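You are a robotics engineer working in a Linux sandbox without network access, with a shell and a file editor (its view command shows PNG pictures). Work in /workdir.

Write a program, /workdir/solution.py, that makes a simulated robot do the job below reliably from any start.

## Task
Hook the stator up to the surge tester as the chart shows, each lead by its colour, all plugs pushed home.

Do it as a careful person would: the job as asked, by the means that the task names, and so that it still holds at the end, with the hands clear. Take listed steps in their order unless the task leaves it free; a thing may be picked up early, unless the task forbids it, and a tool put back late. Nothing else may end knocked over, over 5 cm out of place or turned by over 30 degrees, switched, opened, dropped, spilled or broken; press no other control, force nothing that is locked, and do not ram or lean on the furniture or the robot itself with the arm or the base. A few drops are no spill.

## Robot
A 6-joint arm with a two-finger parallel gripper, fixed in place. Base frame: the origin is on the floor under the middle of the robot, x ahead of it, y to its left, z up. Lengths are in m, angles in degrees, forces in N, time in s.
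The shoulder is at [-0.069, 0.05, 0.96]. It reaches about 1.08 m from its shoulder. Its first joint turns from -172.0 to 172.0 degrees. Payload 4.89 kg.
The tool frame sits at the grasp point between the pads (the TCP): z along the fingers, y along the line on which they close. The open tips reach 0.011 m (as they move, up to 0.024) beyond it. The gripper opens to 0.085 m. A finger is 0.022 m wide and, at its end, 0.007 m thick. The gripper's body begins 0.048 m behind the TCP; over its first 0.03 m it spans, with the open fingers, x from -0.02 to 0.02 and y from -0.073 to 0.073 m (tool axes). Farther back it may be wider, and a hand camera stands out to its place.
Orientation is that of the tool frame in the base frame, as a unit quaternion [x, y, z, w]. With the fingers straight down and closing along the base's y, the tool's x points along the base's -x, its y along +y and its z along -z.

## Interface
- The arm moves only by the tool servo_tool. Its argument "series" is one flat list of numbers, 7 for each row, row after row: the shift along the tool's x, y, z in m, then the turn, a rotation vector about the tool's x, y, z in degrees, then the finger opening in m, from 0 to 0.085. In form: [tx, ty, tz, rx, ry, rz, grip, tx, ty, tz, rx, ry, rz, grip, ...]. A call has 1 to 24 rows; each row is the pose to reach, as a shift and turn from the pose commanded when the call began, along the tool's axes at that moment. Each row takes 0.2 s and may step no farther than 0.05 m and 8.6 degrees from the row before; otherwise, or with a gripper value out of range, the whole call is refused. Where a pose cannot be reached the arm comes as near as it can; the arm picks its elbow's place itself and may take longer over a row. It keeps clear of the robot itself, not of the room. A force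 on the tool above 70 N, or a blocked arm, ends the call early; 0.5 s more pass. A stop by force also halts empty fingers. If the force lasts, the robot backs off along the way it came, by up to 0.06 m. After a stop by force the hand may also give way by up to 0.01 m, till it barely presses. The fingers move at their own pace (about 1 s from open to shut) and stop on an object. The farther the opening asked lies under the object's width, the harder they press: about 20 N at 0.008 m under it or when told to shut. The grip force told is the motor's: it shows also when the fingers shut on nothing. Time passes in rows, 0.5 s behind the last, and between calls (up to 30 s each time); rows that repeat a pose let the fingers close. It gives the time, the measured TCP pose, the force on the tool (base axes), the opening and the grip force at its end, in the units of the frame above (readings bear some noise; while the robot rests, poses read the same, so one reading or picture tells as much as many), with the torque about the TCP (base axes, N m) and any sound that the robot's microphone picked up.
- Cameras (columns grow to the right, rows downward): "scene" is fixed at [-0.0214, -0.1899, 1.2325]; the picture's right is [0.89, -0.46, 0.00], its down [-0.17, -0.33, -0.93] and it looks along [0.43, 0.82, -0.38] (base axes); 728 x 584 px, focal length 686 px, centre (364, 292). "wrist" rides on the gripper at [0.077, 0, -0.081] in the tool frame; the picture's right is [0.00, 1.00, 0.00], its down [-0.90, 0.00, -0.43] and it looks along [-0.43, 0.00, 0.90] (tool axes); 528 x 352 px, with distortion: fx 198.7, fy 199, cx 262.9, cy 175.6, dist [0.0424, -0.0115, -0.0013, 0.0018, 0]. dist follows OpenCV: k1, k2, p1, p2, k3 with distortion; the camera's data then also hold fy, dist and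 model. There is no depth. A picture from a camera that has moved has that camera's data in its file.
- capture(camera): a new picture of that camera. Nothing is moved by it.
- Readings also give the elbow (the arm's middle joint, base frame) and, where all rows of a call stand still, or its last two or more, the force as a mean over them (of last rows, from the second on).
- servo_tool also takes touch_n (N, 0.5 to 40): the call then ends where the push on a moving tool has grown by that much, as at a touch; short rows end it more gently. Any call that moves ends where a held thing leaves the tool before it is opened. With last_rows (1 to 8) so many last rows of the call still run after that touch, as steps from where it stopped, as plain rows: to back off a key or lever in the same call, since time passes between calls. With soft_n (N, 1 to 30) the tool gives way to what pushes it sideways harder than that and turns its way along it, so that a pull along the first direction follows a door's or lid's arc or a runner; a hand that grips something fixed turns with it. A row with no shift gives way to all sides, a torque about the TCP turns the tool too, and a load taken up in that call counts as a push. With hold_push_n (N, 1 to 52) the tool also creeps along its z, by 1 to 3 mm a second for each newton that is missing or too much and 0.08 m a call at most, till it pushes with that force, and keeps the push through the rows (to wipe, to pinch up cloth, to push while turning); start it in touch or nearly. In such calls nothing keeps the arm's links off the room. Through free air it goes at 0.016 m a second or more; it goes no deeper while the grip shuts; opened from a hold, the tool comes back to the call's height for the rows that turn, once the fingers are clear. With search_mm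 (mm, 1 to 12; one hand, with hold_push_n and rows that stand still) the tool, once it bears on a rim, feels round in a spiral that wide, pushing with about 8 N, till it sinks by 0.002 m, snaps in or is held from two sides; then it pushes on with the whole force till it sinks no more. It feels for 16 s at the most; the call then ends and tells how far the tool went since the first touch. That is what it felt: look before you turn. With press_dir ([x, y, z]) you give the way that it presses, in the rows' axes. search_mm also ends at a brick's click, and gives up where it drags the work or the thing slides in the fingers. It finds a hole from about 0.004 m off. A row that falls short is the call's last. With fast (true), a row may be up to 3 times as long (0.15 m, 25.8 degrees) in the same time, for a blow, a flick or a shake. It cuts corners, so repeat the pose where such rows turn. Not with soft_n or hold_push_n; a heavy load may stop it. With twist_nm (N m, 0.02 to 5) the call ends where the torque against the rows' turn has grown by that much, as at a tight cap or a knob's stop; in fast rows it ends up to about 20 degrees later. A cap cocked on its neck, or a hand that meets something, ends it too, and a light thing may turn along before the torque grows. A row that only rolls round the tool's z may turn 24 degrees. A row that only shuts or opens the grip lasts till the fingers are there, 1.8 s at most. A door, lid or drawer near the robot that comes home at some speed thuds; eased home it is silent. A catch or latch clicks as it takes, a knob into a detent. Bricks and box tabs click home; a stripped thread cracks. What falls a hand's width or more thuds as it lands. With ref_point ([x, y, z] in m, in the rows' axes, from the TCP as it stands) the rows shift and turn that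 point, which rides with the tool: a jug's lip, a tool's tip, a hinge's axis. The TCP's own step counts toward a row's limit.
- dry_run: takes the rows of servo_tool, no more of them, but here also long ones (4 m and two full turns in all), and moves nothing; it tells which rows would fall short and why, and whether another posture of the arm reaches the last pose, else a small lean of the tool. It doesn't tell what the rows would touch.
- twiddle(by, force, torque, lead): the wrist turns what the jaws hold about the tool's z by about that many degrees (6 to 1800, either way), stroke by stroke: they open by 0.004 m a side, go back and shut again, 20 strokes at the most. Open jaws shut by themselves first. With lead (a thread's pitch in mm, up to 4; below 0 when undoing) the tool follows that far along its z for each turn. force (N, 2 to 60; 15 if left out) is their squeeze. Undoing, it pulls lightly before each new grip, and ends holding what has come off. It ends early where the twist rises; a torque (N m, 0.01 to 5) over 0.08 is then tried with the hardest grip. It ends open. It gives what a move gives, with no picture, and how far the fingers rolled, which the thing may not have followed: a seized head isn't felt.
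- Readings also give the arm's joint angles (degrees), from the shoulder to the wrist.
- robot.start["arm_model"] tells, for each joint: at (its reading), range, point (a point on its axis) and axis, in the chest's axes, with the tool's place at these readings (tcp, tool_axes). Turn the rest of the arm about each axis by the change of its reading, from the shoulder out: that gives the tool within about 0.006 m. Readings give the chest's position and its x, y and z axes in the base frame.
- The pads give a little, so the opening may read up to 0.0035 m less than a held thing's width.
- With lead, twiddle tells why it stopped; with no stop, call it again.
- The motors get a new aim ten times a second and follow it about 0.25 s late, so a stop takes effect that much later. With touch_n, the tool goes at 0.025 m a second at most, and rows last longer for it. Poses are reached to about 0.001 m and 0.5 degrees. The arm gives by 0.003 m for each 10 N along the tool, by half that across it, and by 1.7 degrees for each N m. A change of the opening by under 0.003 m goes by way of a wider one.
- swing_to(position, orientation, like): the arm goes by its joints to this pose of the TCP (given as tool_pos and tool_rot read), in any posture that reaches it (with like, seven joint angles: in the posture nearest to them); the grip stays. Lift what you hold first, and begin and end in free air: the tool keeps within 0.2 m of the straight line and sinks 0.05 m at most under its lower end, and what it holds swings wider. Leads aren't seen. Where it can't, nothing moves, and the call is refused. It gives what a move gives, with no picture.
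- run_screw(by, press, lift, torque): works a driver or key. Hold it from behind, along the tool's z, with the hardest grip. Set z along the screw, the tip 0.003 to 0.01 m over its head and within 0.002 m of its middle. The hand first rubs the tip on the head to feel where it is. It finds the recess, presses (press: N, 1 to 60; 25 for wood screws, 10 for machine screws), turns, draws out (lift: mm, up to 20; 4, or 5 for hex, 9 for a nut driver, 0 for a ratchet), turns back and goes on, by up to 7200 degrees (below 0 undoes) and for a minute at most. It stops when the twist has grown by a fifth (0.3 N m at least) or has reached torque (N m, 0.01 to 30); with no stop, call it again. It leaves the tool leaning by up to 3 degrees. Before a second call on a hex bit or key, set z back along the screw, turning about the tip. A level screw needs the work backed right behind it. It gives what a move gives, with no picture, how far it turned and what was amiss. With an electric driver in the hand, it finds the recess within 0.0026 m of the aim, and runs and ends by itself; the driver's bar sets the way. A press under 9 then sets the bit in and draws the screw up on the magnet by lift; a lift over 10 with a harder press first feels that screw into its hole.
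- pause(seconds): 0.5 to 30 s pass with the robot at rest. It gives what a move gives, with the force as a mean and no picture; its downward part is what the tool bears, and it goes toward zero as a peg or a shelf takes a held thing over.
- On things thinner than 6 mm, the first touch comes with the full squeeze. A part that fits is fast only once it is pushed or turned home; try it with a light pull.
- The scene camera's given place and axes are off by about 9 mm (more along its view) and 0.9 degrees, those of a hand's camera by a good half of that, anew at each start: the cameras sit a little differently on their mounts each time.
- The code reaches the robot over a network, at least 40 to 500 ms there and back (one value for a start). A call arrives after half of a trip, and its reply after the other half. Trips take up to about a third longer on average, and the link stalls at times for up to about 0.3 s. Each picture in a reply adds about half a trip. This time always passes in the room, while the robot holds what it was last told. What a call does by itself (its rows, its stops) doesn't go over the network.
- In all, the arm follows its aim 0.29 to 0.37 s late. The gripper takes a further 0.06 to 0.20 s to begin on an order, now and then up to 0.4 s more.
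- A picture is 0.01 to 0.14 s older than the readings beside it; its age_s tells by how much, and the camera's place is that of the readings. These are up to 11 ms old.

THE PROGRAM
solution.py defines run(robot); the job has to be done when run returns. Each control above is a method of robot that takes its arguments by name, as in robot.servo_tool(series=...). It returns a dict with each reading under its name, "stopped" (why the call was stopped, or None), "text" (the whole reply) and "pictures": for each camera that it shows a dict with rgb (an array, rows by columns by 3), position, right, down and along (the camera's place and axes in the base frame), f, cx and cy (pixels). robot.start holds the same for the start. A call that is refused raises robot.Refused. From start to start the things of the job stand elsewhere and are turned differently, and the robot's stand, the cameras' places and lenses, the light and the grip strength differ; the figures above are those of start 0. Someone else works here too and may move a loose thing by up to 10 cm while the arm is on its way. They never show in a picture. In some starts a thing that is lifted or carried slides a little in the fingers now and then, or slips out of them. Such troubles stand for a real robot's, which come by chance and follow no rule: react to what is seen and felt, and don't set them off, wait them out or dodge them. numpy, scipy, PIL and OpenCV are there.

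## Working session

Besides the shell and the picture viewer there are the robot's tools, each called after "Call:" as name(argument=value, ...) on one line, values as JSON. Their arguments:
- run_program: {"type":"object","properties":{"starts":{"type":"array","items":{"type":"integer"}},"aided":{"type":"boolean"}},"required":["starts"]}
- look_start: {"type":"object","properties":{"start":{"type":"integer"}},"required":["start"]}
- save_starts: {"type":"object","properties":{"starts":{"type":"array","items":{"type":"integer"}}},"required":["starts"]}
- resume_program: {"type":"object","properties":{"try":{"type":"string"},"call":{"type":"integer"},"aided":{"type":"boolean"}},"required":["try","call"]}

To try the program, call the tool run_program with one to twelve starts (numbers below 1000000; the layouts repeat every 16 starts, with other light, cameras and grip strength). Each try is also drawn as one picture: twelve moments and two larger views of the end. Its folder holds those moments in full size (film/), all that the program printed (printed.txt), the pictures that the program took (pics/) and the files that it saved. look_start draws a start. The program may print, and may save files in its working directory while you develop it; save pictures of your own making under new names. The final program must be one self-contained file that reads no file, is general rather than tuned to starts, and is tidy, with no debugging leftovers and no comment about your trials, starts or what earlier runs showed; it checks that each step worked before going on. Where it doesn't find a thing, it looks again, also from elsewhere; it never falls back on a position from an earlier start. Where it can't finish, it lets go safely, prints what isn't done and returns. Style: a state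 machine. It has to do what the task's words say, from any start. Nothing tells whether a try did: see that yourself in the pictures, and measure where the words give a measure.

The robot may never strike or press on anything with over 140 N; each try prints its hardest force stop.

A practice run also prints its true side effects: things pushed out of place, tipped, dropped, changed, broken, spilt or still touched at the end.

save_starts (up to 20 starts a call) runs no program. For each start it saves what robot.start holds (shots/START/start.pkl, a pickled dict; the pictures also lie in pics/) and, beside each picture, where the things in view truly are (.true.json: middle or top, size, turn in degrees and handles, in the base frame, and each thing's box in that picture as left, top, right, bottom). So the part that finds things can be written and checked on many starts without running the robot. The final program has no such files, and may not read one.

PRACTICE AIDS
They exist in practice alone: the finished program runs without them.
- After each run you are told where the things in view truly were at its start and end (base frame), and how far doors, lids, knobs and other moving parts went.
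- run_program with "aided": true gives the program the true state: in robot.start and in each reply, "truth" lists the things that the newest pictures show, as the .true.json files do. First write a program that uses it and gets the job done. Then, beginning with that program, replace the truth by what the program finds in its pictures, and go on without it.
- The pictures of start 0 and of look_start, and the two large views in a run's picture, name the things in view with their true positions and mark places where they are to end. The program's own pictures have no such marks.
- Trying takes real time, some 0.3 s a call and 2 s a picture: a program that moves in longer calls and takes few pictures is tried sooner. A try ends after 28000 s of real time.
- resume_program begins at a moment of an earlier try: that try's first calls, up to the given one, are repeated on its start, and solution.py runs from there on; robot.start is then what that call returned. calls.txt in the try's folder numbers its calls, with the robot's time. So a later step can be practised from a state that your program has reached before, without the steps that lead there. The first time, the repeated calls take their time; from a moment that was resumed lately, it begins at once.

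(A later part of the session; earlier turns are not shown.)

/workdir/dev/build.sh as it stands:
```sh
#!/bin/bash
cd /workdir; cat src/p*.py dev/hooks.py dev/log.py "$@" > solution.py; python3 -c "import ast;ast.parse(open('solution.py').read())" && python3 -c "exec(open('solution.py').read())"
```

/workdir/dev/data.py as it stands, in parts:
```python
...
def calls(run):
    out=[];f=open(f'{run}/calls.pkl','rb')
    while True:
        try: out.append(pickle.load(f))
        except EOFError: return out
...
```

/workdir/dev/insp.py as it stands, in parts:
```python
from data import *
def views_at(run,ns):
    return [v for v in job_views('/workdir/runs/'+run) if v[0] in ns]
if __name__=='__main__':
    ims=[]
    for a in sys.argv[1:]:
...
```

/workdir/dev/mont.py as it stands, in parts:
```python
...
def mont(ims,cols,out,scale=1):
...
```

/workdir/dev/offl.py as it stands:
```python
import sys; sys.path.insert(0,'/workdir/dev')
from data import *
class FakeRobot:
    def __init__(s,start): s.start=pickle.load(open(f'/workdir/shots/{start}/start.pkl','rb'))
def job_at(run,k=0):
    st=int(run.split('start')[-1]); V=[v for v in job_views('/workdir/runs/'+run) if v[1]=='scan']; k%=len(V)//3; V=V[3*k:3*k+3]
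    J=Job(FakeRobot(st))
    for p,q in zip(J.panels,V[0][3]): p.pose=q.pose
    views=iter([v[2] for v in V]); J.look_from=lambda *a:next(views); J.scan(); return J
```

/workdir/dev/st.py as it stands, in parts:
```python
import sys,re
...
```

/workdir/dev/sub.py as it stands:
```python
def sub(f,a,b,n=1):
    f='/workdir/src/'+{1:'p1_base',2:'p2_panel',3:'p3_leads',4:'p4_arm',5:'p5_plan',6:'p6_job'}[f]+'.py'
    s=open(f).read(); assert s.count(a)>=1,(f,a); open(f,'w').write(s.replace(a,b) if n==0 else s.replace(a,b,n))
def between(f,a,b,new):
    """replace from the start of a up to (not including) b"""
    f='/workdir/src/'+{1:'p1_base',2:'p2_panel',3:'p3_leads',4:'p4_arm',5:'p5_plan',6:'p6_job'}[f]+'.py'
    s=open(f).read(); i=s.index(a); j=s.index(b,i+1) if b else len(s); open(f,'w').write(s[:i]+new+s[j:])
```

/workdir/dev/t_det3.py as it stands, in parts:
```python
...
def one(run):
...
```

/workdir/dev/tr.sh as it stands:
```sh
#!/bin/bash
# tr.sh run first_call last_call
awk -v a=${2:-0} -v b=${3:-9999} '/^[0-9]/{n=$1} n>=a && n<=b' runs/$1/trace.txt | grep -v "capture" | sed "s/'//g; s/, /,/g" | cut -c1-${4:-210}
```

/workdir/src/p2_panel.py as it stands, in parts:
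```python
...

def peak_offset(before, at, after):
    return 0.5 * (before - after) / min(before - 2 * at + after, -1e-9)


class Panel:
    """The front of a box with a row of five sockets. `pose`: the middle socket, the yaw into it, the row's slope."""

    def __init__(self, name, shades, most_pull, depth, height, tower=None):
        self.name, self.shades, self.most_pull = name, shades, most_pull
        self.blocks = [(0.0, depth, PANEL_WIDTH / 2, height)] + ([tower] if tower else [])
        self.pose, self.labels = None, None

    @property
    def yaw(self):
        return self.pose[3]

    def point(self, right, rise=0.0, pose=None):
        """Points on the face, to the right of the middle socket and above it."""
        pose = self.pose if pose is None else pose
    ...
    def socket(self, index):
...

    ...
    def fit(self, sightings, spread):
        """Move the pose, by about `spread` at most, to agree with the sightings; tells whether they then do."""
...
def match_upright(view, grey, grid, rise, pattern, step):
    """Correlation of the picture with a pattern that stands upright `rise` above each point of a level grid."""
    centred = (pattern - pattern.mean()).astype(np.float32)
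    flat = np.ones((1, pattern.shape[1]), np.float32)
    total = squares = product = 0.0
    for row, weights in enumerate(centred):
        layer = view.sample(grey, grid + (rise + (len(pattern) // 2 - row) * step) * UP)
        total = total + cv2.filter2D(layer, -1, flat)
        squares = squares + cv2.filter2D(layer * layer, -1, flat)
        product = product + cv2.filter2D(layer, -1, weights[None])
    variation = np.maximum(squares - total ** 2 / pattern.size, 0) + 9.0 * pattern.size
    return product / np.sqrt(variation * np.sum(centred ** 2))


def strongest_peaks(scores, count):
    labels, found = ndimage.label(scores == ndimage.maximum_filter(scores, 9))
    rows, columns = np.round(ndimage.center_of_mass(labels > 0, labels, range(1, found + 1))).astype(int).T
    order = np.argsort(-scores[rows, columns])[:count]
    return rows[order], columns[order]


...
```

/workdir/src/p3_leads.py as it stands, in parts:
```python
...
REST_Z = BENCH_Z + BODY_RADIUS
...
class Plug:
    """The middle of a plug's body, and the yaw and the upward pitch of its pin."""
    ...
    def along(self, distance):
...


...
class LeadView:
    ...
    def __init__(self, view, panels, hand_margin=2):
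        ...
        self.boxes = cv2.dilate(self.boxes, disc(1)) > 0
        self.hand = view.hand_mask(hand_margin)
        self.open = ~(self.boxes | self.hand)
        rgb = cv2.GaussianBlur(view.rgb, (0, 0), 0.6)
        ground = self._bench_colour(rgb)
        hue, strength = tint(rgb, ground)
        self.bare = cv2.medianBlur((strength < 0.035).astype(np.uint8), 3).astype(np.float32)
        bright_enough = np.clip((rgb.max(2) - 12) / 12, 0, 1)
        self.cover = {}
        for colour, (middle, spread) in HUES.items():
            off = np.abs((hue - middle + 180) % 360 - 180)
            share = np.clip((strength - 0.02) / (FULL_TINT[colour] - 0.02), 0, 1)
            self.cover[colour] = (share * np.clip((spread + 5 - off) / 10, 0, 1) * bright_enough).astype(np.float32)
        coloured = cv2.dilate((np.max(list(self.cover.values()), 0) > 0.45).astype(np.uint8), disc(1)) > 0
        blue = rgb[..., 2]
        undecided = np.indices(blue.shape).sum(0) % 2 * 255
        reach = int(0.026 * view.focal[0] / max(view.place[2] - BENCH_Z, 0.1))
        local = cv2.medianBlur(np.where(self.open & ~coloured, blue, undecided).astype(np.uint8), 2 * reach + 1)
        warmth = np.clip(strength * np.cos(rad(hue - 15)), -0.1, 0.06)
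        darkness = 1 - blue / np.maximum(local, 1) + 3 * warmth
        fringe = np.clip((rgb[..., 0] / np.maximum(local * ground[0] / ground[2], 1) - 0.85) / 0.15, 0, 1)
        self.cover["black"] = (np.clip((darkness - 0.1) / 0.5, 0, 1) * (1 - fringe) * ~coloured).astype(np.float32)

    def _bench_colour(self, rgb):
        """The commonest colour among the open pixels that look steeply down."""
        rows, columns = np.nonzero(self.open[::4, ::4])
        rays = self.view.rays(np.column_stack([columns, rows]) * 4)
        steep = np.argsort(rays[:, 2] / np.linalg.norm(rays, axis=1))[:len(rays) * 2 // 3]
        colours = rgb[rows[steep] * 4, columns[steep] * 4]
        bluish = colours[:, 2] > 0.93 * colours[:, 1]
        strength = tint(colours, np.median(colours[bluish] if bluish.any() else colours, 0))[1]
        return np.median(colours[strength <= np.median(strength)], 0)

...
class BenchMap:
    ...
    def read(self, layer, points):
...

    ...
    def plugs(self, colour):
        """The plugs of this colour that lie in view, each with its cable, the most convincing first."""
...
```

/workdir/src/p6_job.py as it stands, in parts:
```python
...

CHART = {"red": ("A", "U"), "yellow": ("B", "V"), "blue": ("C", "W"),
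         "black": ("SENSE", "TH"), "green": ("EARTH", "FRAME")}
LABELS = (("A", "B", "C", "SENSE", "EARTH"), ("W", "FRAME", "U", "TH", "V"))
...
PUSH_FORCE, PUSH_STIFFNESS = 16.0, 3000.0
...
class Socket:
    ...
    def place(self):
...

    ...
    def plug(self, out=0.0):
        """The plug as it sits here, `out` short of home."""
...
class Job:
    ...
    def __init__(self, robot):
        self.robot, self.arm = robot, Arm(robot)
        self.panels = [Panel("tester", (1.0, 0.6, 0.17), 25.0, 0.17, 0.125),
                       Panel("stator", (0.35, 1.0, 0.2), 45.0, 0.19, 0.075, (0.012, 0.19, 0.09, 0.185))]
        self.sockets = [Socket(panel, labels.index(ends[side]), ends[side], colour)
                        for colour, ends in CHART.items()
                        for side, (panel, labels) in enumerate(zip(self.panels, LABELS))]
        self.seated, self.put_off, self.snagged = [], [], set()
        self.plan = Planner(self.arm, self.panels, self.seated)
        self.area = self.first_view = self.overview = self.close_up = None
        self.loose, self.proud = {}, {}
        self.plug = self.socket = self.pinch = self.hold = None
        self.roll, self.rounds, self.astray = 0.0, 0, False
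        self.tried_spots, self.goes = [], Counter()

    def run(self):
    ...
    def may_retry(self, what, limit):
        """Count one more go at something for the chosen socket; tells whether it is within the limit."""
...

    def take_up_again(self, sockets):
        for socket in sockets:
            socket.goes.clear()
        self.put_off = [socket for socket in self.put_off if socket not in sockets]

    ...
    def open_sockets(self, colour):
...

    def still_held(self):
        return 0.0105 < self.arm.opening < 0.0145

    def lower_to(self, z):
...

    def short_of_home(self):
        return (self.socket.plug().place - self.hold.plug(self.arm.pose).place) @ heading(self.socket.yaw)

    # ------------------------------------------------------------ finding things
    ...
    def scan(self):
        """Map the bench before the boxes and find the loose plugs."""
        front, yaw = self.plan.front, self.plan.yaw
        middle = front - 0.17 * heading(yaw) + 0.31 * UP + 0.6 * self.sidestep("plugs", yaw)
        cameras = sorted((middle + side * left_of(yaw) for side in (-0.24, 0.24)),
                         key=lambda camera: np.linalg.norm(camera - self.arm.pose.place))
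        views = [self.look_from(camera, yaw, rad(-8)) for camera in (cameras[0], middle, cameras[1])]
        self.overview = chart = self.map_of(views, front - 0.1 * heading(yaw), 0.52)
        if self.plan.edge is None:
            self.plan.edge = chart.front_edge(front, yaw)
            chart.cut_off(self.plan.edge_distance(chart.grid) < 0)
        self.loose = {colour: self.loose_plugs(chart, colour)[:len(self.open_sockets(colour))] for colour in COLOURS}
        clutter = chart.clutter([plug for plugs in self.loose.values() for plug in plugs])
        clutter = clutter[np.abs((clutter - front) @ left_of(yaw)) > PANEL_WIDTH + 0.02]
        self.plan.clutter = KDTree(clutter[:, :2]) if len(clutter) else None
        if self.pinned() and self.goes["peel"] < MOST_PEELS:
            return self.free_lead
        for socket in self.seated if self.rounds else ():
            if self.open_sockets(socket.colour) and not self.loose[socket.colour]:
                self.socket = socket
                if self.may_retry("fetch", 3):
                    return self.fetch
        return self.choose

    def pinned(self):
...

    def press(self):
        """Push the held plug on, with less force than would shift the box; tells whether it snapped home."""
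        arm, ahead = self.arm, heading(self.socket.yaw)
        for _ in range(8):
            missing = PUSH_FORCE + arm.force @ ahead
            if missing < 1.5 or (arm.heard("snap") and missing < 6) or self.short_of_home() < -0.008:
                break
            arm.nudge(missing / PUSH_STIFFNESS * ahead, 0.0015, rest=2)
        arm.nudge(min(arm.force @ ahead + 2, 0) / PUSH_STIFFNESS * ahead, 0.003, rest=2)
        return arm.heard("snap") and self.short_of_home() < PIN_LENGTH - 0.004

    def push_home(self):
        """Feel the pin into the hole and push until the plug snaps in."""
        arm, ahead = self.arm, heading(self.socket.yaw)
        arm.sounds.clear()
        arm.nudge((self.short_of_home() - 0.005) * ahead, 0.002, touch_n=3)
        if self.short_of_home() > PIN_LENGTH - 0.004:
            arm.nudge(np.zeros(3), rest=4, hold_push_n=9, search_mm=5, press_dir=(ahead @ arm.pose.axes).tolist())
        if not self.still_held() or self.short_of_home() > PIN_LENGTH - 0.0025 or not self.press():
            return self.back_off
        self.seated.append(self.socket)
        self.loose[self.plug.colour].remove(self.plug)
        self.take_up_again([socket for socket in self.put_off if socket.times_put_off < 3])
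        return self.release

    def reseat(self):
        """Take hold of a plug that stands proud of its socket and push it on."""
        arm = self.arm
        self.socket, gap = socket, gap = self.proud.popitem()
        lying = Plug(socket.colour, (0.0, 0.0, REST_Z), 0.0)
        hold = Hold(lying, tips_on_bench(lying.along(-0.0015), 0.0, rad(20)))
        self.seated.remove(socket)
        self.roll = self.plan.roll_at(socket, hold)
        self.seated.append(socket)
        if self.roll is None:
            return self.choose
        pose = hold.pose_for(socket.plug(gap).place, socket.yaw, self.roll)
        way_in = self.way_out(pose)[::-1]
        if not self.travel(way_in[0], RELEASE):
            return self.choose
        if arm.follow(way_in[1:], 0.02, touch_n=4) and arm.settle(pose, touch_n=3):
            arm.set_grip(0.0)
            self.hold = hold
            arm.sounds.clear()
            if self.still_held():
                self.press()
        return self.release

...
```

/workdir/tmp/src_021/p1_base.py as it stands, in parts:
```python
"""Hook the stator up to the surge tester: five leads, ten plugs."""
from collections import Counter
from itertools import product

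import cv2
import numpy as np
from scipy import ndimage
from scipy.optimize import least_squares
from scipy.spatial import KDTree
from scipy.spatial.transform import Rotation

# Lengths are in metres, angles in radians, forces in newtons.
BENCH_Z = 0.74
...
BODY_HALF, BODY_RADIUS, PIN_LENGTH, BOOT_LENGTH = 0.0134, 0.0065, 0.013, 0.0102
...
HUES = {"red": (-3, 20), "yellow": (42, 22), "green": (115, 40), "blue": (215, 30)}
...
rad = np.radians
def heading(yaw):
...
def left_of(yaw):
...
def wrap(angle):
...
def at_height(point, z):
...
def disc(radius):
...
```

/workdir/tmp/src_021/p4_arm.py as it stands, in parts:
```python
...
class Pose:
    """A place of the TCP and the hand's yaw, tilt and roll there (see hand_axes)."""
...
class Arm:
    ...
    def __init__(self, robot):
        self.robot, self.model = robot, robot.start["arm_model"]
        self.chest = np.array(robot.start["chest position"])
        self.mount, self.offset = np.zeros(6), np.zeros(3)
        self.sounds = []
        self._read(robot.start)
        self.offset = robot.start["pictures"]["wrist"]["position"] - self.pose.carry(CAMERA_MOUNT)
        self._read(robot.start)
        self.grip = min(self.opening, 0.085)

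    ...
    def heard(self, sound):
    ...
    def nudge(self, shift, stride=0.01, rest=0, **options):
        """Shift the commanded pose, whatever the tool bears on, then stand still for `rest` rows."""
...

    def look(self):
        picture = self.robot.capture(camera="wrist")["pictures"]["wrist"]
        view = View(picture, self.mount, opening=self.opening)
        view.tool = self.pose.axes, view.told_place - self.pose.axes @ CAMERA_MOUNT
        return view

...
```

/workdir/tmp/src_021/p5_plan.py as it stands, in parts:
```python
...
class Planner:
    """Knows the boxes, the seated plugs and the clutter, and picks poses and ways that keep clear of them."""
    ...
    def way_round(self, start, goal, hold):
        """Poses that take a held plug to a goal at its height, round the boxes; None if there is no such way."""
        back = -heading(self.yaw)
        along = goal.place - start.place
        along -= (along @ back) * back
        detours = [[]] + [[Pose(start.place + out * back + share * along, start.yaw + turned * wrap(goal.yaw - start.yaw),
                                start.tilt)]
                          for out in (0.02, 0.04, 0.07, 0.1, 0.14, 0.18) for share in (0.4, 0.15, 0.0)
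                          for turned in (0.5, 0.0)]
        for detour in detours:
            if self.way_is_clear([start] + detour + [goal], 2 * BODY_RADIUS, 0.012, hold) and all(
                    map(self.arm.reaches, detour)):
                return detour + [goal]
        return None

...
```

```bash
cd /workdir && cat > dev/press.py <<'E'
from data import *
import sys
for run in sorted(glob.glob('/workdir/runs/'+sys.argv[1]+'*')):
    C=calls(run); i=0; lines=[]
    for i,c in enumerate(C):
        if c[1]=='keep' and c[2]=='job' and c[3]['state']=='push_home':
            K=c[3]; lab=K['socket']; pi=0 if lab in LABELS[0] else 1; yaw=K['poses'][pi][3]; seq=[]
            for d in C[i+1:]:
                if d[1]=='keep': nxt=d[3]['state']; break
                seq.append(d)
            x0=np.array(seq[-1][3]['tool_pos'])@heading(yaw); s=''
            for d in seq[1:]:
                F=np.array(d[3].get('mean force',d[3]['force'])); a=-F@heading(yaw)
                s+=f" {(np.array(d[3]['tool_pos'])@heading(yaw)-x0)*1000:.1f}:{a:.0f}/{np.linalg.norm(F+a*heading(yaw)):.0f}{'S' if d[3].get('heard') else ''}{'s' if 'search_mm' in d[2] else ''}"
            lines.append(f"{lab[:2]:2} g{seq[-1][3]['grip_force']:.0f}{s} {nxt if nxt!='release' else ''}")
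    print(os.path.basename(run)); print('\n'.join(lines[:int(sys.argv[2]) if len(sys.argv)>2 else 99]))
E
dev/py dev/press.py 022 6
```

```text
022_start64
SE g27 -1.4:7/1Ss -1.3:8/1 0.1:11/1 0.0:2/1 
EA g27 -3.8:7/1s -3.7:6/2 -1.1:9/3S 0.2:12/3 0.0:4/3 
B  g27 -1.6:7/2Ss -1.4:7/1 -0.0:10/1 0.1:13/1 0.0:8/0 
V  g27 -4.5:7/1s -4.3:9/4 -3.4:13/4 -1.9:11/4 0.1:11/3S 0.0:2/3 
TH g27 -1.1:5/2s -0.9:11/2 0.2:15/3 0.0:1/1 back_off
TH g26 -4.7:5/2s -4.4:10/2 -3.0:12/2 -0.9:9/2S 0.2:11/3 0.0:4/1 
022_start67
SE g27 -1.4:7/0Ss -1.3:7/2 0.1:12/3 0.0:4/0 
TH g26 -1.2:7/1Ss -1.0:8/2 0.1:12/3 0.0:4/1 
B  g27 -5.8:6/1s -5.6:9/3 -4.3:11/1 -1.2:9/2S -0.4:9/1 0.1:15/3 0.0:6/2 
V  g26 -3.5:7/1s -2.9:8/2 -1.6:9/2 0.1:11/4S 0.0:5/4 
A  g27 -6.9:4/1 -4.9:9/3 -2.2:9/1 -0.1:8/1S 0.1:13/3 0.0:7/1 
EA g27 -5.7:5/1 -4.0:10/2 -1.2:8/1S 0.1:11/2 0.0:4/1 
022_start68
TH g22 -6.0:5/2 -4.4:10/3 -1.4:8/2S 0.2:12/1 0.0:3/2 
FR g23 -1.8:7/0s -1.7:6/2 0.3:14/2S 0.0:1/1 
V  g23 -1.3:6/1Ss -0.9:8/1 0.2:15/3 0.0:4/1 
W  g23 -1.6:7/1Ss -1.1:9/2 0.2:13/2 0.0:1/2 
SE g23 -1.5:7/0Ss -1.3:8/1 0.2:16/2 0.0:-2/3 
B  g23 -2.0:6/1s -1.2:8/2S 0.1:12/4 0.0:4/2 
022_start69
SE g31 -1.7:7/0Ss -0.6:7/3 0.2:14/4 0.0:2/1 
TH g30 -0.8:7/0Ss -0.1:8/4 0.1:14/5 0.0:4/3 
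FR g30 -1.3:7/2Ss -0.3:8/3 0.1:12/3 0.0:4/2 
V  g31 -1.1:7/2Ss -1.0:6/1 0.1:14/2 0.0:3/1 
EA g31 -4.5:7/2s -4.4:10/5 -2.7:13/4 -1.2:11/4 0.1:11/5S 0.0:0/0 
B  g31 -1.9:6/1Ss -1.6:8/2 0.1:10/1 0.0:5/1 
022_start71
V  g25 -4.0:6/1s -3.8:9/3 -0.9:9/4S 0.1:12/3 0.0:3/3 
B  g24 -2.0:7/2s -1.8:5/2 -0.1:10/2S 0.1:14/2 0.0:5/1 
FR g24 -1.2:7/2Ss -1.1:7/1 0.1:11/3 0.0:4/3 
SE g25 -1.8:7/1s -1.2:13/2 0.0:13/2S 0.0:6/4 
EA g26 -1.4:7/0Ss -1.3:7/1 0.1:13/2 0.0:5/1 
TH g24 -6.4:4/2 -4.3:9/2 -2.0:8/2 0.0:10/2S 0.2:15/3 0.0:5/1 
022_start72
SE g45 -4.1:7/1s -3.9:8/4 -1.4:8/5S 0.1:11/5 0.0:6/5 
V  g45 -4.7:5/1s -2.6:9/3 -1.0:8/2S 0.1:13/5 0.0:3/1 
FR g45 -4.2:5/2s -4.1:9/3 -1.6:8/2 0.1:10/2S 0.3:18/4 0.0:1/1 
B  g45 -2.0:7/0s -0.9:13/5 -0.1:13/5 0.0:13/5S 0.0:6/5 
U  g44 -4.2:6/2s -4.0:11/3 -2.1:8/3 0.0:11/4S 0.0:5/2 
EA g44 -0.9:6/1Ss -0.2:9/2 0.2:14/2 0.0:4/1 
```

```bash
cd /workdir && cat > tmp/e.py <<'E'
from sub import *
between(6,'    def press(self):','    def push_home(self):','''    def press(self):
        """Push the held plug on until it bottoms, easing off any side load; tells whether it snapped in on the way.

        The force stays under what would shift the box. A weak grip may slide along the plug before it is reached.
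        """
        arm, ahead = self.arm, heading(self.socket.yaw)
        limit = -0.008
        for _ in range(10):
            if arm.heard("snap"):
                limit = max(limit, self.short_of_home() - 0.004)
            if -arm.force @ ahead > PUSH_FORCE - 1.5 or self.short_of_home() < limit or not self.still_held():
                break
            arm.nudge((PUSH_FORCE * ahead + arm.force) / PUSH_STIFFNESS, 0.0015, rest=2)
        arm.nudge((min(arm.force @ ahead + 2, 0) * ahead) / PUSH_STIFFNESS, 0.003, rest=2)
        return arm.heard("snap") and self.short_of_home() < PIN_LENGTH - 0.004

''')
sub(6,"arm.nudge((min(arm.force @ ahead + 2, 0) * ahead) / PUSH_STIFFNESS, 0.003, rest=2)","arm.nudge(min(arm.force @ ahead + 2, 0) / PUSH_STIFFNESS * ahead, 0.003, rest=2)")
E
dev/py tmp/e.py; python3 dev/st.py 022_start64 022_start67 022_start69; dev/tr.sh 022_start69 95 200 150 | grep '^#' | grep -v "replace_plug"| cut -c1-140 | head -60
```

```text
022_start64 FB@0 FP@0 MP@3 SCAN@19 | TH@25 igc START_OVER@39 FP@42 SCAN@44 | SENSE@50 i DRAW@53 ok | EARTH@95 ok | B@125 ok | V@156 ok | TH@185 igcsa p BO@210 c s a p r | FRAME@228 ok | U@259 i g PD ok | A@307 ok | W@336 ok | C@363 ok CHECK@391 FINISH@397
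022_start67 FB@0 FP@0 MP@3 SCAN@17 | SENSE@23 ok | TH@51 ok | B@80 ok | V@113 ok | A@144 ok | EARTH@174 ok | FRAME@204 ok | U@231 ok | W@259 igcsa p BO@284 c s a LOST@290 SCAN@296 | C@303 igcs GB@319 PD FP@324 SCAN@327 | W@333 igcs GB@348 PD FP@353 SCAN@356 | C@362 ok | W@392 ok CHECK@421 FINISH@429
022_start69 FB@0 FP@0 MP@3 SCAN@18 | SENSE@24 i DRAW@27 i ok | TH@68 ok | V@95 i DRAW@99 POST@103 | FRAME@103 i DRAW@107 i DRAW@121 i TOW@137 DRAW@140 i g PD igcs c s a p r | V@197 i TOW@201 ok | EARTH@247 i i DRAW@255 i DRAW@271 ok | B@311 i FP@319 SCAN@322 | B@328 ok | W@356 ok | A@385 igcsa LOST@405 SCAN@411 | A@418 ok | U@448 ok | C@478 i ok CHECK@509 FINISH@515
# ===== choose TH black cpu14
# FAULT box
# ===== inspect V yellow cpu14
# loose_plugs -> [yellow@[0.2704,-0.7202,0.7465] y222.1 p0.0 c18]
# grasp -> None
# ===== draw_out V yellow cpu14
# loose_plugs -> [yellow@[0.2707,-0.7202,0.7465] y223.5 p0.0 c18]
# hook -> None
# ===== postpone V yellow cpu15
# ===== choose V yellow cpu15
# ===== inspect FRAME green cpu15
# loose_plugs -> [green@[0.1984,-0.7703,0.7465] y218.6 p-0.0 c18]
# grasp -> None
# ===== draw_out FRAME green cpu15
# loose_plugs -> [green@[0.199,-0.7703,0.7465] y219.4 p-0.0 c73]
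# hook -> pinch P[0.2211,-0.7612,0.7668] y-57 t25 w0 cr0.00
# touch_down -> 0.0082
# ===== inspect FRAME green cpu15
# loose_plugs -> [green@[0.1993,-0.7708,0.7465] y219.2 p-0.0 c18]
# grasp -> None
# ===== draw_out FRAME green cpu16
# loose_plugs -> [green@[0.1999,-0.7705,0.7465] y219.6 p-0.0 c74]
# hook -> pinch P[0.2391,-0.7493,0.7668] y-49 t25 w0 cr0.13
# touch_down -> -0.0008
# ===== inspect FRAME green cpu16
# loose_plugs -> [green@[0.194,-0.7626,0.7465] y222.9 p-0.0 c18]
# grasp -> pinch P[0.2004,-0.7551,0.7668] y231 t20 w20 cr1.35
# ===== tow FRAME green cpu16
# loose_plugs -> [green@[0.1939,-0.7628,0.7465] y222.3 p-0.0 c70]
# cable_pinch -> None
# free_spot -> green@[0.2411,-0.6659,0.7465] y222.3 p0.0
# ===== draw_out FRAME green cpu17
# loose_plugs -> [green@[0.194,-0.763,0.7465] y222.2 p-0.0 c69]
# hook -> pinch P[0.2265,-0.7447,0.7668] y-66 t25 w0 cr0.00
# touch_down -> -0.0006
# ===== inspect FRAME green cpu17
# loose_plugs -> [green@[0.1867,-0.7526,0.7465] y216.8 p-0.0 c18]
# grasp -> pinch P[0.1946,-0.7466,0.7668] y217 t20 w24 cr1.93
# ===== grasp FRAME green cpu18
# grasp -> pinch P[0.1944,-0.7466,0.7668] y217 t20 w24 cr1.94
# touch_down -> 0.0019
# ===== put_down FRAME green cpu18
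# free_spot -> green@[0.1697,-0.7799,0.7465] y-117.4 p0.0
# way_round -> [P[0.1773,-0.7738,0.7905] y-117 t20]
# ===== inspect FRAME green cpu18
# loose_plugs -> [green@[0.1695,-0.7836,0.7465] y228.2 p-0.0 c52]
# grasp -> pinch P[0.1761,-0.7762,0.7668] y228 t20 w24 cr0.02
# ===== grasp FRAME green cpu18
# grasp -> pinch P[0.1757,-0.7758,0.7668] y229 t20 w24 cr0.00
# touch_down -> -0.0006
# ===== carry FRAME green cpu19
# way_round -> [P[0.2518,-0.6101,0.8833] y-37 t31]
# ===== sight_socket FRAME green cpu19
# is_in_place -> False
# fit -> [stator,6,True,[0.3225,-0.7899,0.7797,-0.7468,-0.0004]]
# ===== carry FRAME green cpu20
# way_round -> [P[0.2675,-0.6844,0.8833] y-43 t31]
# ===== sight_socket FRAME green cpu20
# is_in_place -> True
# ===== aim FRAME green cpu20
```

```bash
cd /workdir && grep -A6 "===== scan" runs/022_start72/trace.txt | grep -c . ; awk '/===== scan/{s=1} s&&/loose_plugs/{n++; if(n%5==0){print; s=0}}' runs/022_start72/trace.txt | cut -c1-200; dev/py dev/insp.py 022_start72:79:84 022_start72:251:257
```

```text
39
# loose_plugs -> [black@[0.4501, 0.8092, 0.7465] y89.7 p-0.0 c88, black@[0.4843, 0.2996, 0.7465] y281.8 p-0.0 c90]
# loose_plugs -> [black@[0.4057, 0.3265, 0.7465] y2.7 p0.0 c90, black@[0.45, 0.716, 0.7465] y80.7 p0.0 c90]
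# loose_plugs -> [black@[0.3544, 0.0455, 0.7465] y204.2 p-0.0 c89, black@[0.5069, 0.0204, 0.7465] y129.0 p-0.0 c12]
# loose_plugs -> []
# loose_plugs -> [black@[0.3414, 0.3941, 0.7465] y323.1 p0.0 c90]
```

View /workdir/tmp/m.png

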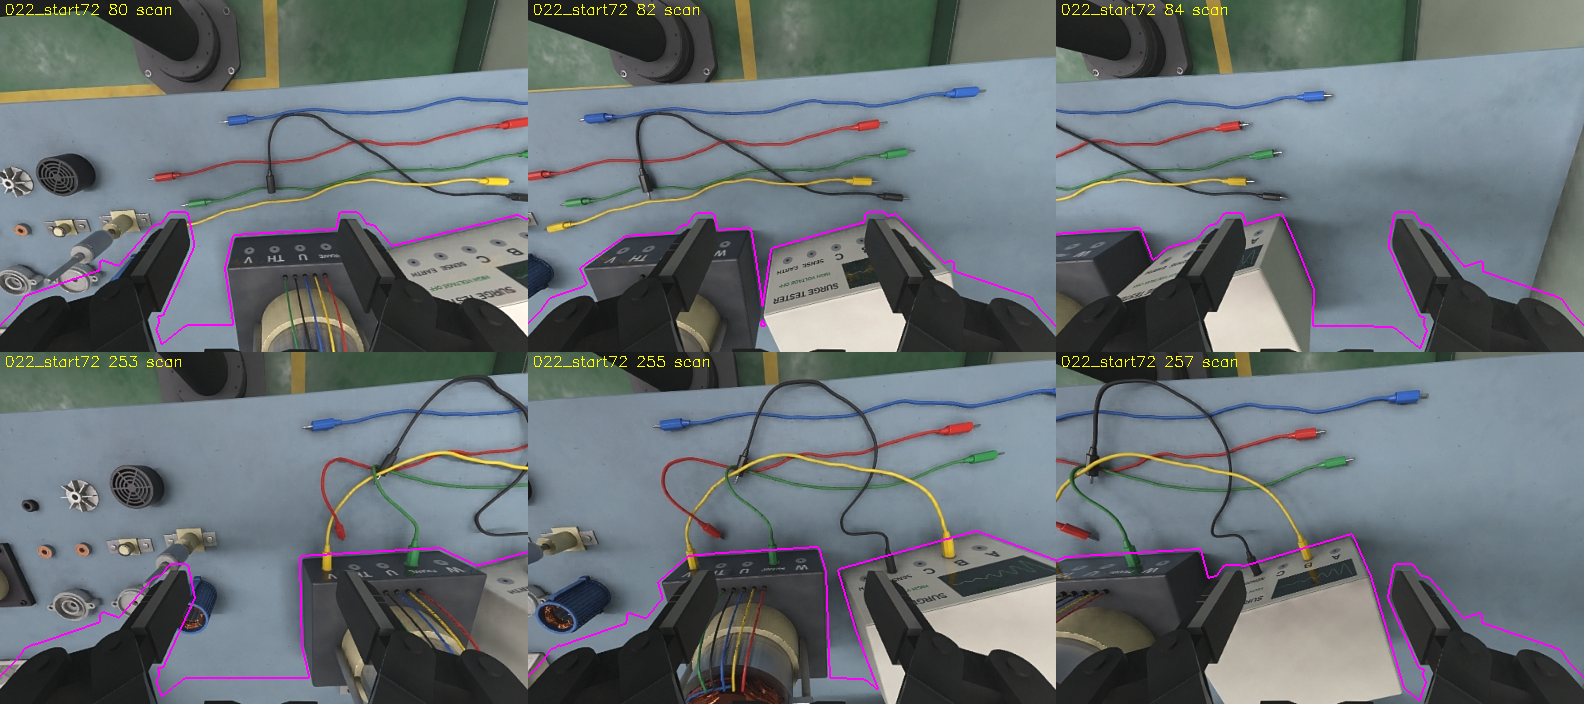

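```bash
cd /workdir && python3 - <<'E'
import json,cv2,numpy as np,sys
sys.path.insert(0,'dev')
from mont import mont
print([ (t['name'],t.get('centre'),t.get('size')) for t in json.load(open('shots/4/pics/000_scene.true.json'))['things'] if 'test ' not in t['name']])
ims=[cv2.imread(f'shots/{s}/pics/000_scene.png') for s in (0,5)]
mont(ims,2,'tmp/m.png')
E
```

```text
[]
```

View /workdir/tmp/m.png

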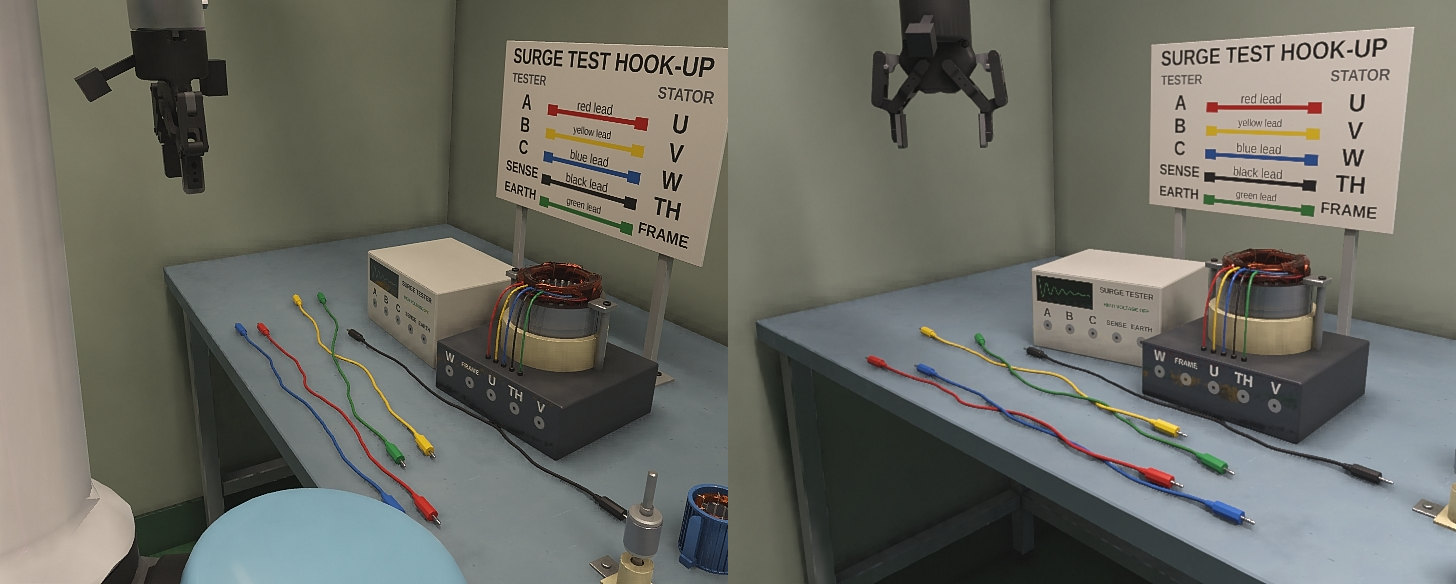

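```bash
cd /workdir && cat > tmp/e.py <<'E'
from sub import *
import re
sub(6,'''        for socket in self.seated if self.rounds else ():
            if self.open_sockets(socket.colour) and not self.loose[socket.colour]:
                self.socket = socket
                if self.may_retry("fetch", 3):
                    return self.fetch
        return self.choose
''','''        for socket in self.seated if self.rounds else ():
            for other in self.open_sockets(socket.colour):
                self.socket, missing = socket, not self.loose[socket.colour]
                if (missing or other.times_put_off > 2) and self.may_retry("fetch", 3 if missing else 1):
                    return self.fetch
        return self.choose
''')
sub(6,'''        self.socket, gap = socket, gap = self.proud.popitem()
''','''        socket, gap = self.proud.popitem()
        self.socket = socket
''')
sub(2,'total = squares = product = 0.0','total = squares = weighted = 0.0')
sub(2,'product = product + cv2','weighted = weighted + cv2')
sub(2,'return product / np','return weighted / np')
for n in ('p5_plan','p6_job'):
    f=f'/workdir/src/{n}.py'; s=open(f).read()
    s=re.sub(r'\bchart\b','bench',s); open(f,'w').write(s)
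E
dev/py tmp/e.py; cat src/p*.py > tmp/all.py; python3 -m pyflakes tmp/all.py 2>&1 | head; python3 -m pycodestyle --max-line-length=120 tmp/all.py 2>&1 | head -3; for f in src/p*.py; do awk -v f=$f 'length>120{print f":"NR": "$0}' $f; done; python3 - <<'E'
import ast,re,collections
s=open('/workdir/tmp/all.py').read(); t=ast.parse(s)
words=collections.Counter(re.findall(r'\w+',s))
names=set()
for n in ast.walk(t):
    if isinstance(n,(ast.FunctionDef,ast.ClassDef)): names.add(n.name)
    if isinstance(n,ast.Name) and isinstance(n.ctx,ast.Store): names.add(n.id)
    if isinstance(n,ast.Attribute) and isinstance(n.ctx,ast.Store): names.add(n.attr)
    if isinstance(n,ast.alias): names.add(n.asname or n.name)
    if isinstance(n,ast.arg): names.add(n.arg)
print([n for n in names if words[n]<2])
loads={n.attr for n in ast.walk(t) if isinstance(n,ast.Attribute) and isinstance(n.ctx,ast.Load)}
print({n.attr for n in ast.walk(t) if isinstance(n,ast.Attribute) and isinstance(n.ctx,ast.Store)}-loads)
for f in ast.walk(t):
    if isinstance(f,ast.FunctionDef):
        st={n.id for n in ast.walk(f) if isinstance(n,ast.Name) and isinstance(n.ctx,ast.Store)}|{a.arg for a in f.args.args}
        ld={n.id for n in ast.walk(f) if isinstance(n,ast.Name) and isinstance(n.ctx,ast.Load)}
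        if st-ld-{'_','self','cls'}: print(f.name,st-ld)
print([f.name for f in ast.walk(t) if isinstance(f,ast.FunctionDef) and not ast.get_docstring(f) and f.end_lineno-f.lineno>3])
E
```

```text
python3.13: No module named pyflakes
python3.13: No module named pycodestyle
src/p2_panel.py:164:         return miss < 0.8 or ((len(sightings) >= 2 or miss < 2) and self.fit(sightings, (0.003, 0.003, 0.002, 0.02, 0.005)))
src/p3_leads.py:188:             found.append((score[turned, shifted], Plug(colour, at_height(places[turned, shifted], REST_Z), yaws[turned])))
src/p3_leads.py:228:             self.image = -grey / (0.6 * np.percentile(grey[max(row - 30, 0):row + 30, max(column - 20, 0):column + 20], 85))
src/p3_leads.py:354:         starts = [np.array([0, 0, rise, 0, pitch]) for rise in np.arange(-9, 6) * 0.001 for pitch in rad(np.arange(-24, 25, 3))]
src/p5_plan.py:116:         detours = [[]] + [[Pose(start.place + out * back + share * along, start.yaw + turned * wrap(goal.yaw - start.yaw),
src/p5_plan.py:127:         """The least roll of the hand about a held plug that leaves room to push it home and let go; None if none does."""
src/p6_job.py:167:         """Bring the finger tips down on the bench and just off it again; returns how far above it they met something."""
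src/p6_job.py:390:         cameras = sorted((at_height(plug.along(-0.05), BENCH_Z + 0.17) + side * left_of(plug.yaw) for side in (-0.06, 0.06)),
[]
set()
['strongest_peaks', '__init__', 'misses', '__init__', '__init__', '__init__', '__init__', '_read', 'look', 'hand', '__init__', 'run', 'residuals', 'has_way']
```

```bash
cd /workdir && cat > tmp/e.py <<'E'
from sub import *
sub(1,'''"""Hook the stator up to the surge tester: five leads, ten plugs."""
''','''"""Hook the stator up to the surge tester: five leads, ten plugs.

The job is a state machine (class Job). Its main line is

    find_bench > find_panels > measure_panels > scan > choose
    > inspect > grasp > carry > sight_socket > aim > push_home > release > choose ... > check > finish

with side states for a lead under a box (free_lead, peel), a plug that the fingers cannot get at (draw_out, tow,
fetch, postpone) and a step that went wrong (give_back, put_down, back_off, lost, reseat, start_over).
"""
''')
sub(2,'''        return miss < 0.8 or ((len(sightings) >= 2 or miss < 2) and self.fit(sightings, (0.003, 0.003, 0.002, 0.02, 0.005)))
''','''        if miss < 0.8:
            return True
        return (len(sightings) >= 2 or miss < 2) and self.fit(sightings, (0.003, 0.003, 0.002, 0.02, 0.005))
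''')
sub(2,'''def strongest_peaks(scores, count):
''','''def strongest_peaks(scores, count):
    """Rows and columns of the highest local maxima."""
''')
sub(2,'''def peak_offset(before, at, after):
''','''def peak_offset(before, at, after):
    """Where the parabola through three neighbouring values has its top."""
''')
sub(3,'''            found.append((score[turned, shifted], Plug(colour, at_height(places[turned, shifted], REST_Z), yaws[turned])))
''','''            plug = Plug(colour, at_height(places[turned, shifted], REST_Z), yaws[turned])
            found.append((score[turned, shifted], plug))
''')
sub(3,'''            self.image = -grey / (0.6 * np.percentile(grey[max(row - 30, 0):row + 30, max(column - 20, 0):column + 20], 85))
''','''            around = grey[max(row - 30, 0):row + 30, max(column - 20, 0):column + 20]
            self.image = -grey / (0.6 * np.percentile(around, 85))
''')
sub(3,'''        starts = [np.array([0, 0, rise, 0, pitch]) for rise in np.arange(-9, 6) * 0.001 for pitch in rad(np.arange(-24, 25, 3))]
''','''        starts = [np.array([0, 0, rise, 0, pitch])
                  for rise in np.arange(-9, 6) * 0.001 for pitch in rad(np.arange(-24, 25, 3))]
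''')
sub(3,'''        self.cover = {}
        for colour, (middle, spread) in HUES.items():''','''        self.cover = {}
        for colour, (middle, spread) in HUES.items():''')
between(3,'''        coloured = cv2.dilate((np.max(list(self.cover''','''    def _bench_colour(''','''        self.cover["black"] = self._black_cover(rgb, ground, strength * np.cos(rad(hue - 15)))

    def _black_cover(self, rgb, ground, warmth):
        """Black is what is darker than the bench around it, and neither a coloured lead nor the fringe of one."""
        coloured = cv2.dilate((np.max(list(self.cover.values()), 0) > 0.45).astype(np.uint8), disc(1)) > 0
        red, blue = rgb[..., 0], rgb[..., 2]
        undecided = np.indices(blue.shape).sum(0) % 2 * 255
        reach = int(0.026 * self.view.focal[0] / max(self.view.place[2] - BENCH_Z, 0.1))
        local = cv2.medianBlur(np.where(self.open & ~coloured, blue, undecided).astype(np.uint8), 2 * reach + 1)
        darkness = 1 - blue / np.maximum(local, 1) + 3 * np.clip(warmth, -0.1, 0.06)
        fringe = np.clip((red / np.maximum(local * ground[0] / ground[2], 1) - 0.85) / 0.15, 0, 1)
        return (np.clip((darkness - 0.1) / 0.5, 0, 1) * (1 - fringe) * ~coloured).astype(np.float32)

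''')
between(5,'''        along = goal.place - start.place
''','''        for detour in detours:''','''        along, swing = goal.place - start.place, wrap(goal.yaw - start.yaw)
        along -= (along @ back) * back
        detours = [[]] + [[Pose(start.place + out * back + share * along, start.yaw + turned * swing, start.tilt)]
                          for out in (0.02, 0.04, 0.07, 0.1, 0.14, 0.18) for share in (0.4, 0.15, 0.0)
                          for turned in (0.5, 0.0)]
''')
sub(5,'''"""The least roll of the hand about a held plug that leaves room to push it home and let go; None if none does."""''','''"""The least roll of the hand about a held plug that leaves room to push it home and let go, or None."""''')
sub(6,'''"""Bring the finger tips down on the bench and just off it again; returns how far above it they met something."""''','''"""Bring the finger tips down and just off again; returns how far above the bench they met something."""''')
sub(6,'''        cameras = sorted((at_height(plug.along(-0.05), BENCH_Z + 0.17) + side * left_of(plug.yaw) for side in (-0.06, 0.06)),
''','''        above = at_height(plug.along(-0.05), BENCH_Z + 0.17)
        cameras = sorted((above + side * left_of(plug.yaw) for side in (-0.06, 0.06)),
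''')
sub(4,'''        self.sounds = []
''','''        self.reply, self.sounds = robot.start, []
''')
sub(4,'''    def look(self):
''','''    def look(self):
        """A view from the hand camera."""
''')
sub(6,'''        self.seated, self.put_off, self.snagged = [], [], set()
        self.plan = Planner(self.arm, self.panels, self.seated)
        self.area = self.first_view = self.overview = self.close_up = None
        self.loose, self.proud = {}, {}
        self.plug = self.socket = self.pinch = self.hold = None
        self.roll, self.rounds, self.astray = 0.0, 0, False
        self.tried_spots, self.goes = [], Counter()
''','''        self.seated, self.put_off = [], []  # sockets that have their plugs, and those left for later
        self.proud = {}  # socket: how far its plug stands out
        self.loose, self.snagged = {}, set()  # colour: plugs on the bench; colours whose lead was felt to hang
        self.plan = Planner(self.arm, self.panels, self.seated)
        self.area = self.first_view = self.overview = self.close_up = None
        self.plug = self.socket = self.pinch = self.hold = None  # the work in hand
        self.roll, self.rounds, self.astray = 0.0, 0, False
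        self.tried_spots, self.goes = [], Counter()
''')
sub(6,'''        self.panels = [Panel("tester", (1.0, 0.6, 0.17), 25.0, 0.17, 0.125),
                       Panel("stator", (0.35, 1.0, 0.2), 45.0, 0.19, 0.075, (0.012, 0.19, 0.09, 0.185))]
''','''        self.panels = [Panel("tester", shades=(1.0, 0.6, 0.17), most_pull=25.0, depth=0.17, height=0.125),
                       Panel("stator", shades=(0.35, 1.0, 0.2), most_pull=45.0, depth=0.19, height=0.075,
                             tower=(0.012, 0.19, 0.09, 0.185))]
''')
sub(2,'''    """The front of a box with a row of five sockets. `pose`: the middle socket, the yaw into it, the row's slope."""
''','''    """The front of a box with a row of five sockets.

    `pose` holds the middle socket's place, the yaw into it and the row's slope. `most_pull` is how hard a lead under
    the box may be pulled; `tower` is what stands on the box, as (front, back, half width, top).
    """
''')
sub(6,'''CHART = {"red"''','''# The chart's wiring as colour: (tester's socket, stator's socket), and the sockets' labels from left to right.
CHART = {"red"''')
sub(6,'''    def take_up_again(self, sockets):
''','''    def take_up_again(self, sockets):
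        """Give these sockets a fresh set of goes."""
''')
sub(6,'''    def still_held(self):
''','''    def still_held(self):
        """Whether the fingers are as far apart as a plug's body is wide."""
''')
sub(6,'''    def short_of_home(self):
''','''    def short_of_home(self):
        """How far the held plug has yet to go into its socket."""
''')
E
dev/py tmp/e.py; for f in src/p*.py; do awk -v f=$f 'length>120{print f":"NR": "$0}' $f; done; dev/py dev/t_det3.py | head -16 | tr '\n' ';'; dev/build.sh
```

```text
start48  3.7 ;start51  4.5 ;start52  3.6 ;start53  3.8 ;start54  3.1 ;start55  3.4 ;start56  2.8 ;start63  3.3 ;start49 yel[53,24] bla[41,16] 3.4 yel/s yel/s bla/s bla/s;start50 bla[55,30] 3.4 bla/s bla/s;start57  3.3 ;start58 yel[52,17] 2.9 yel/s yel/s;start59 yel[66,17] 3.1 yel/t yel/t;start60  3.5 ;start61  3.1 ;start62  3.3 ;
```

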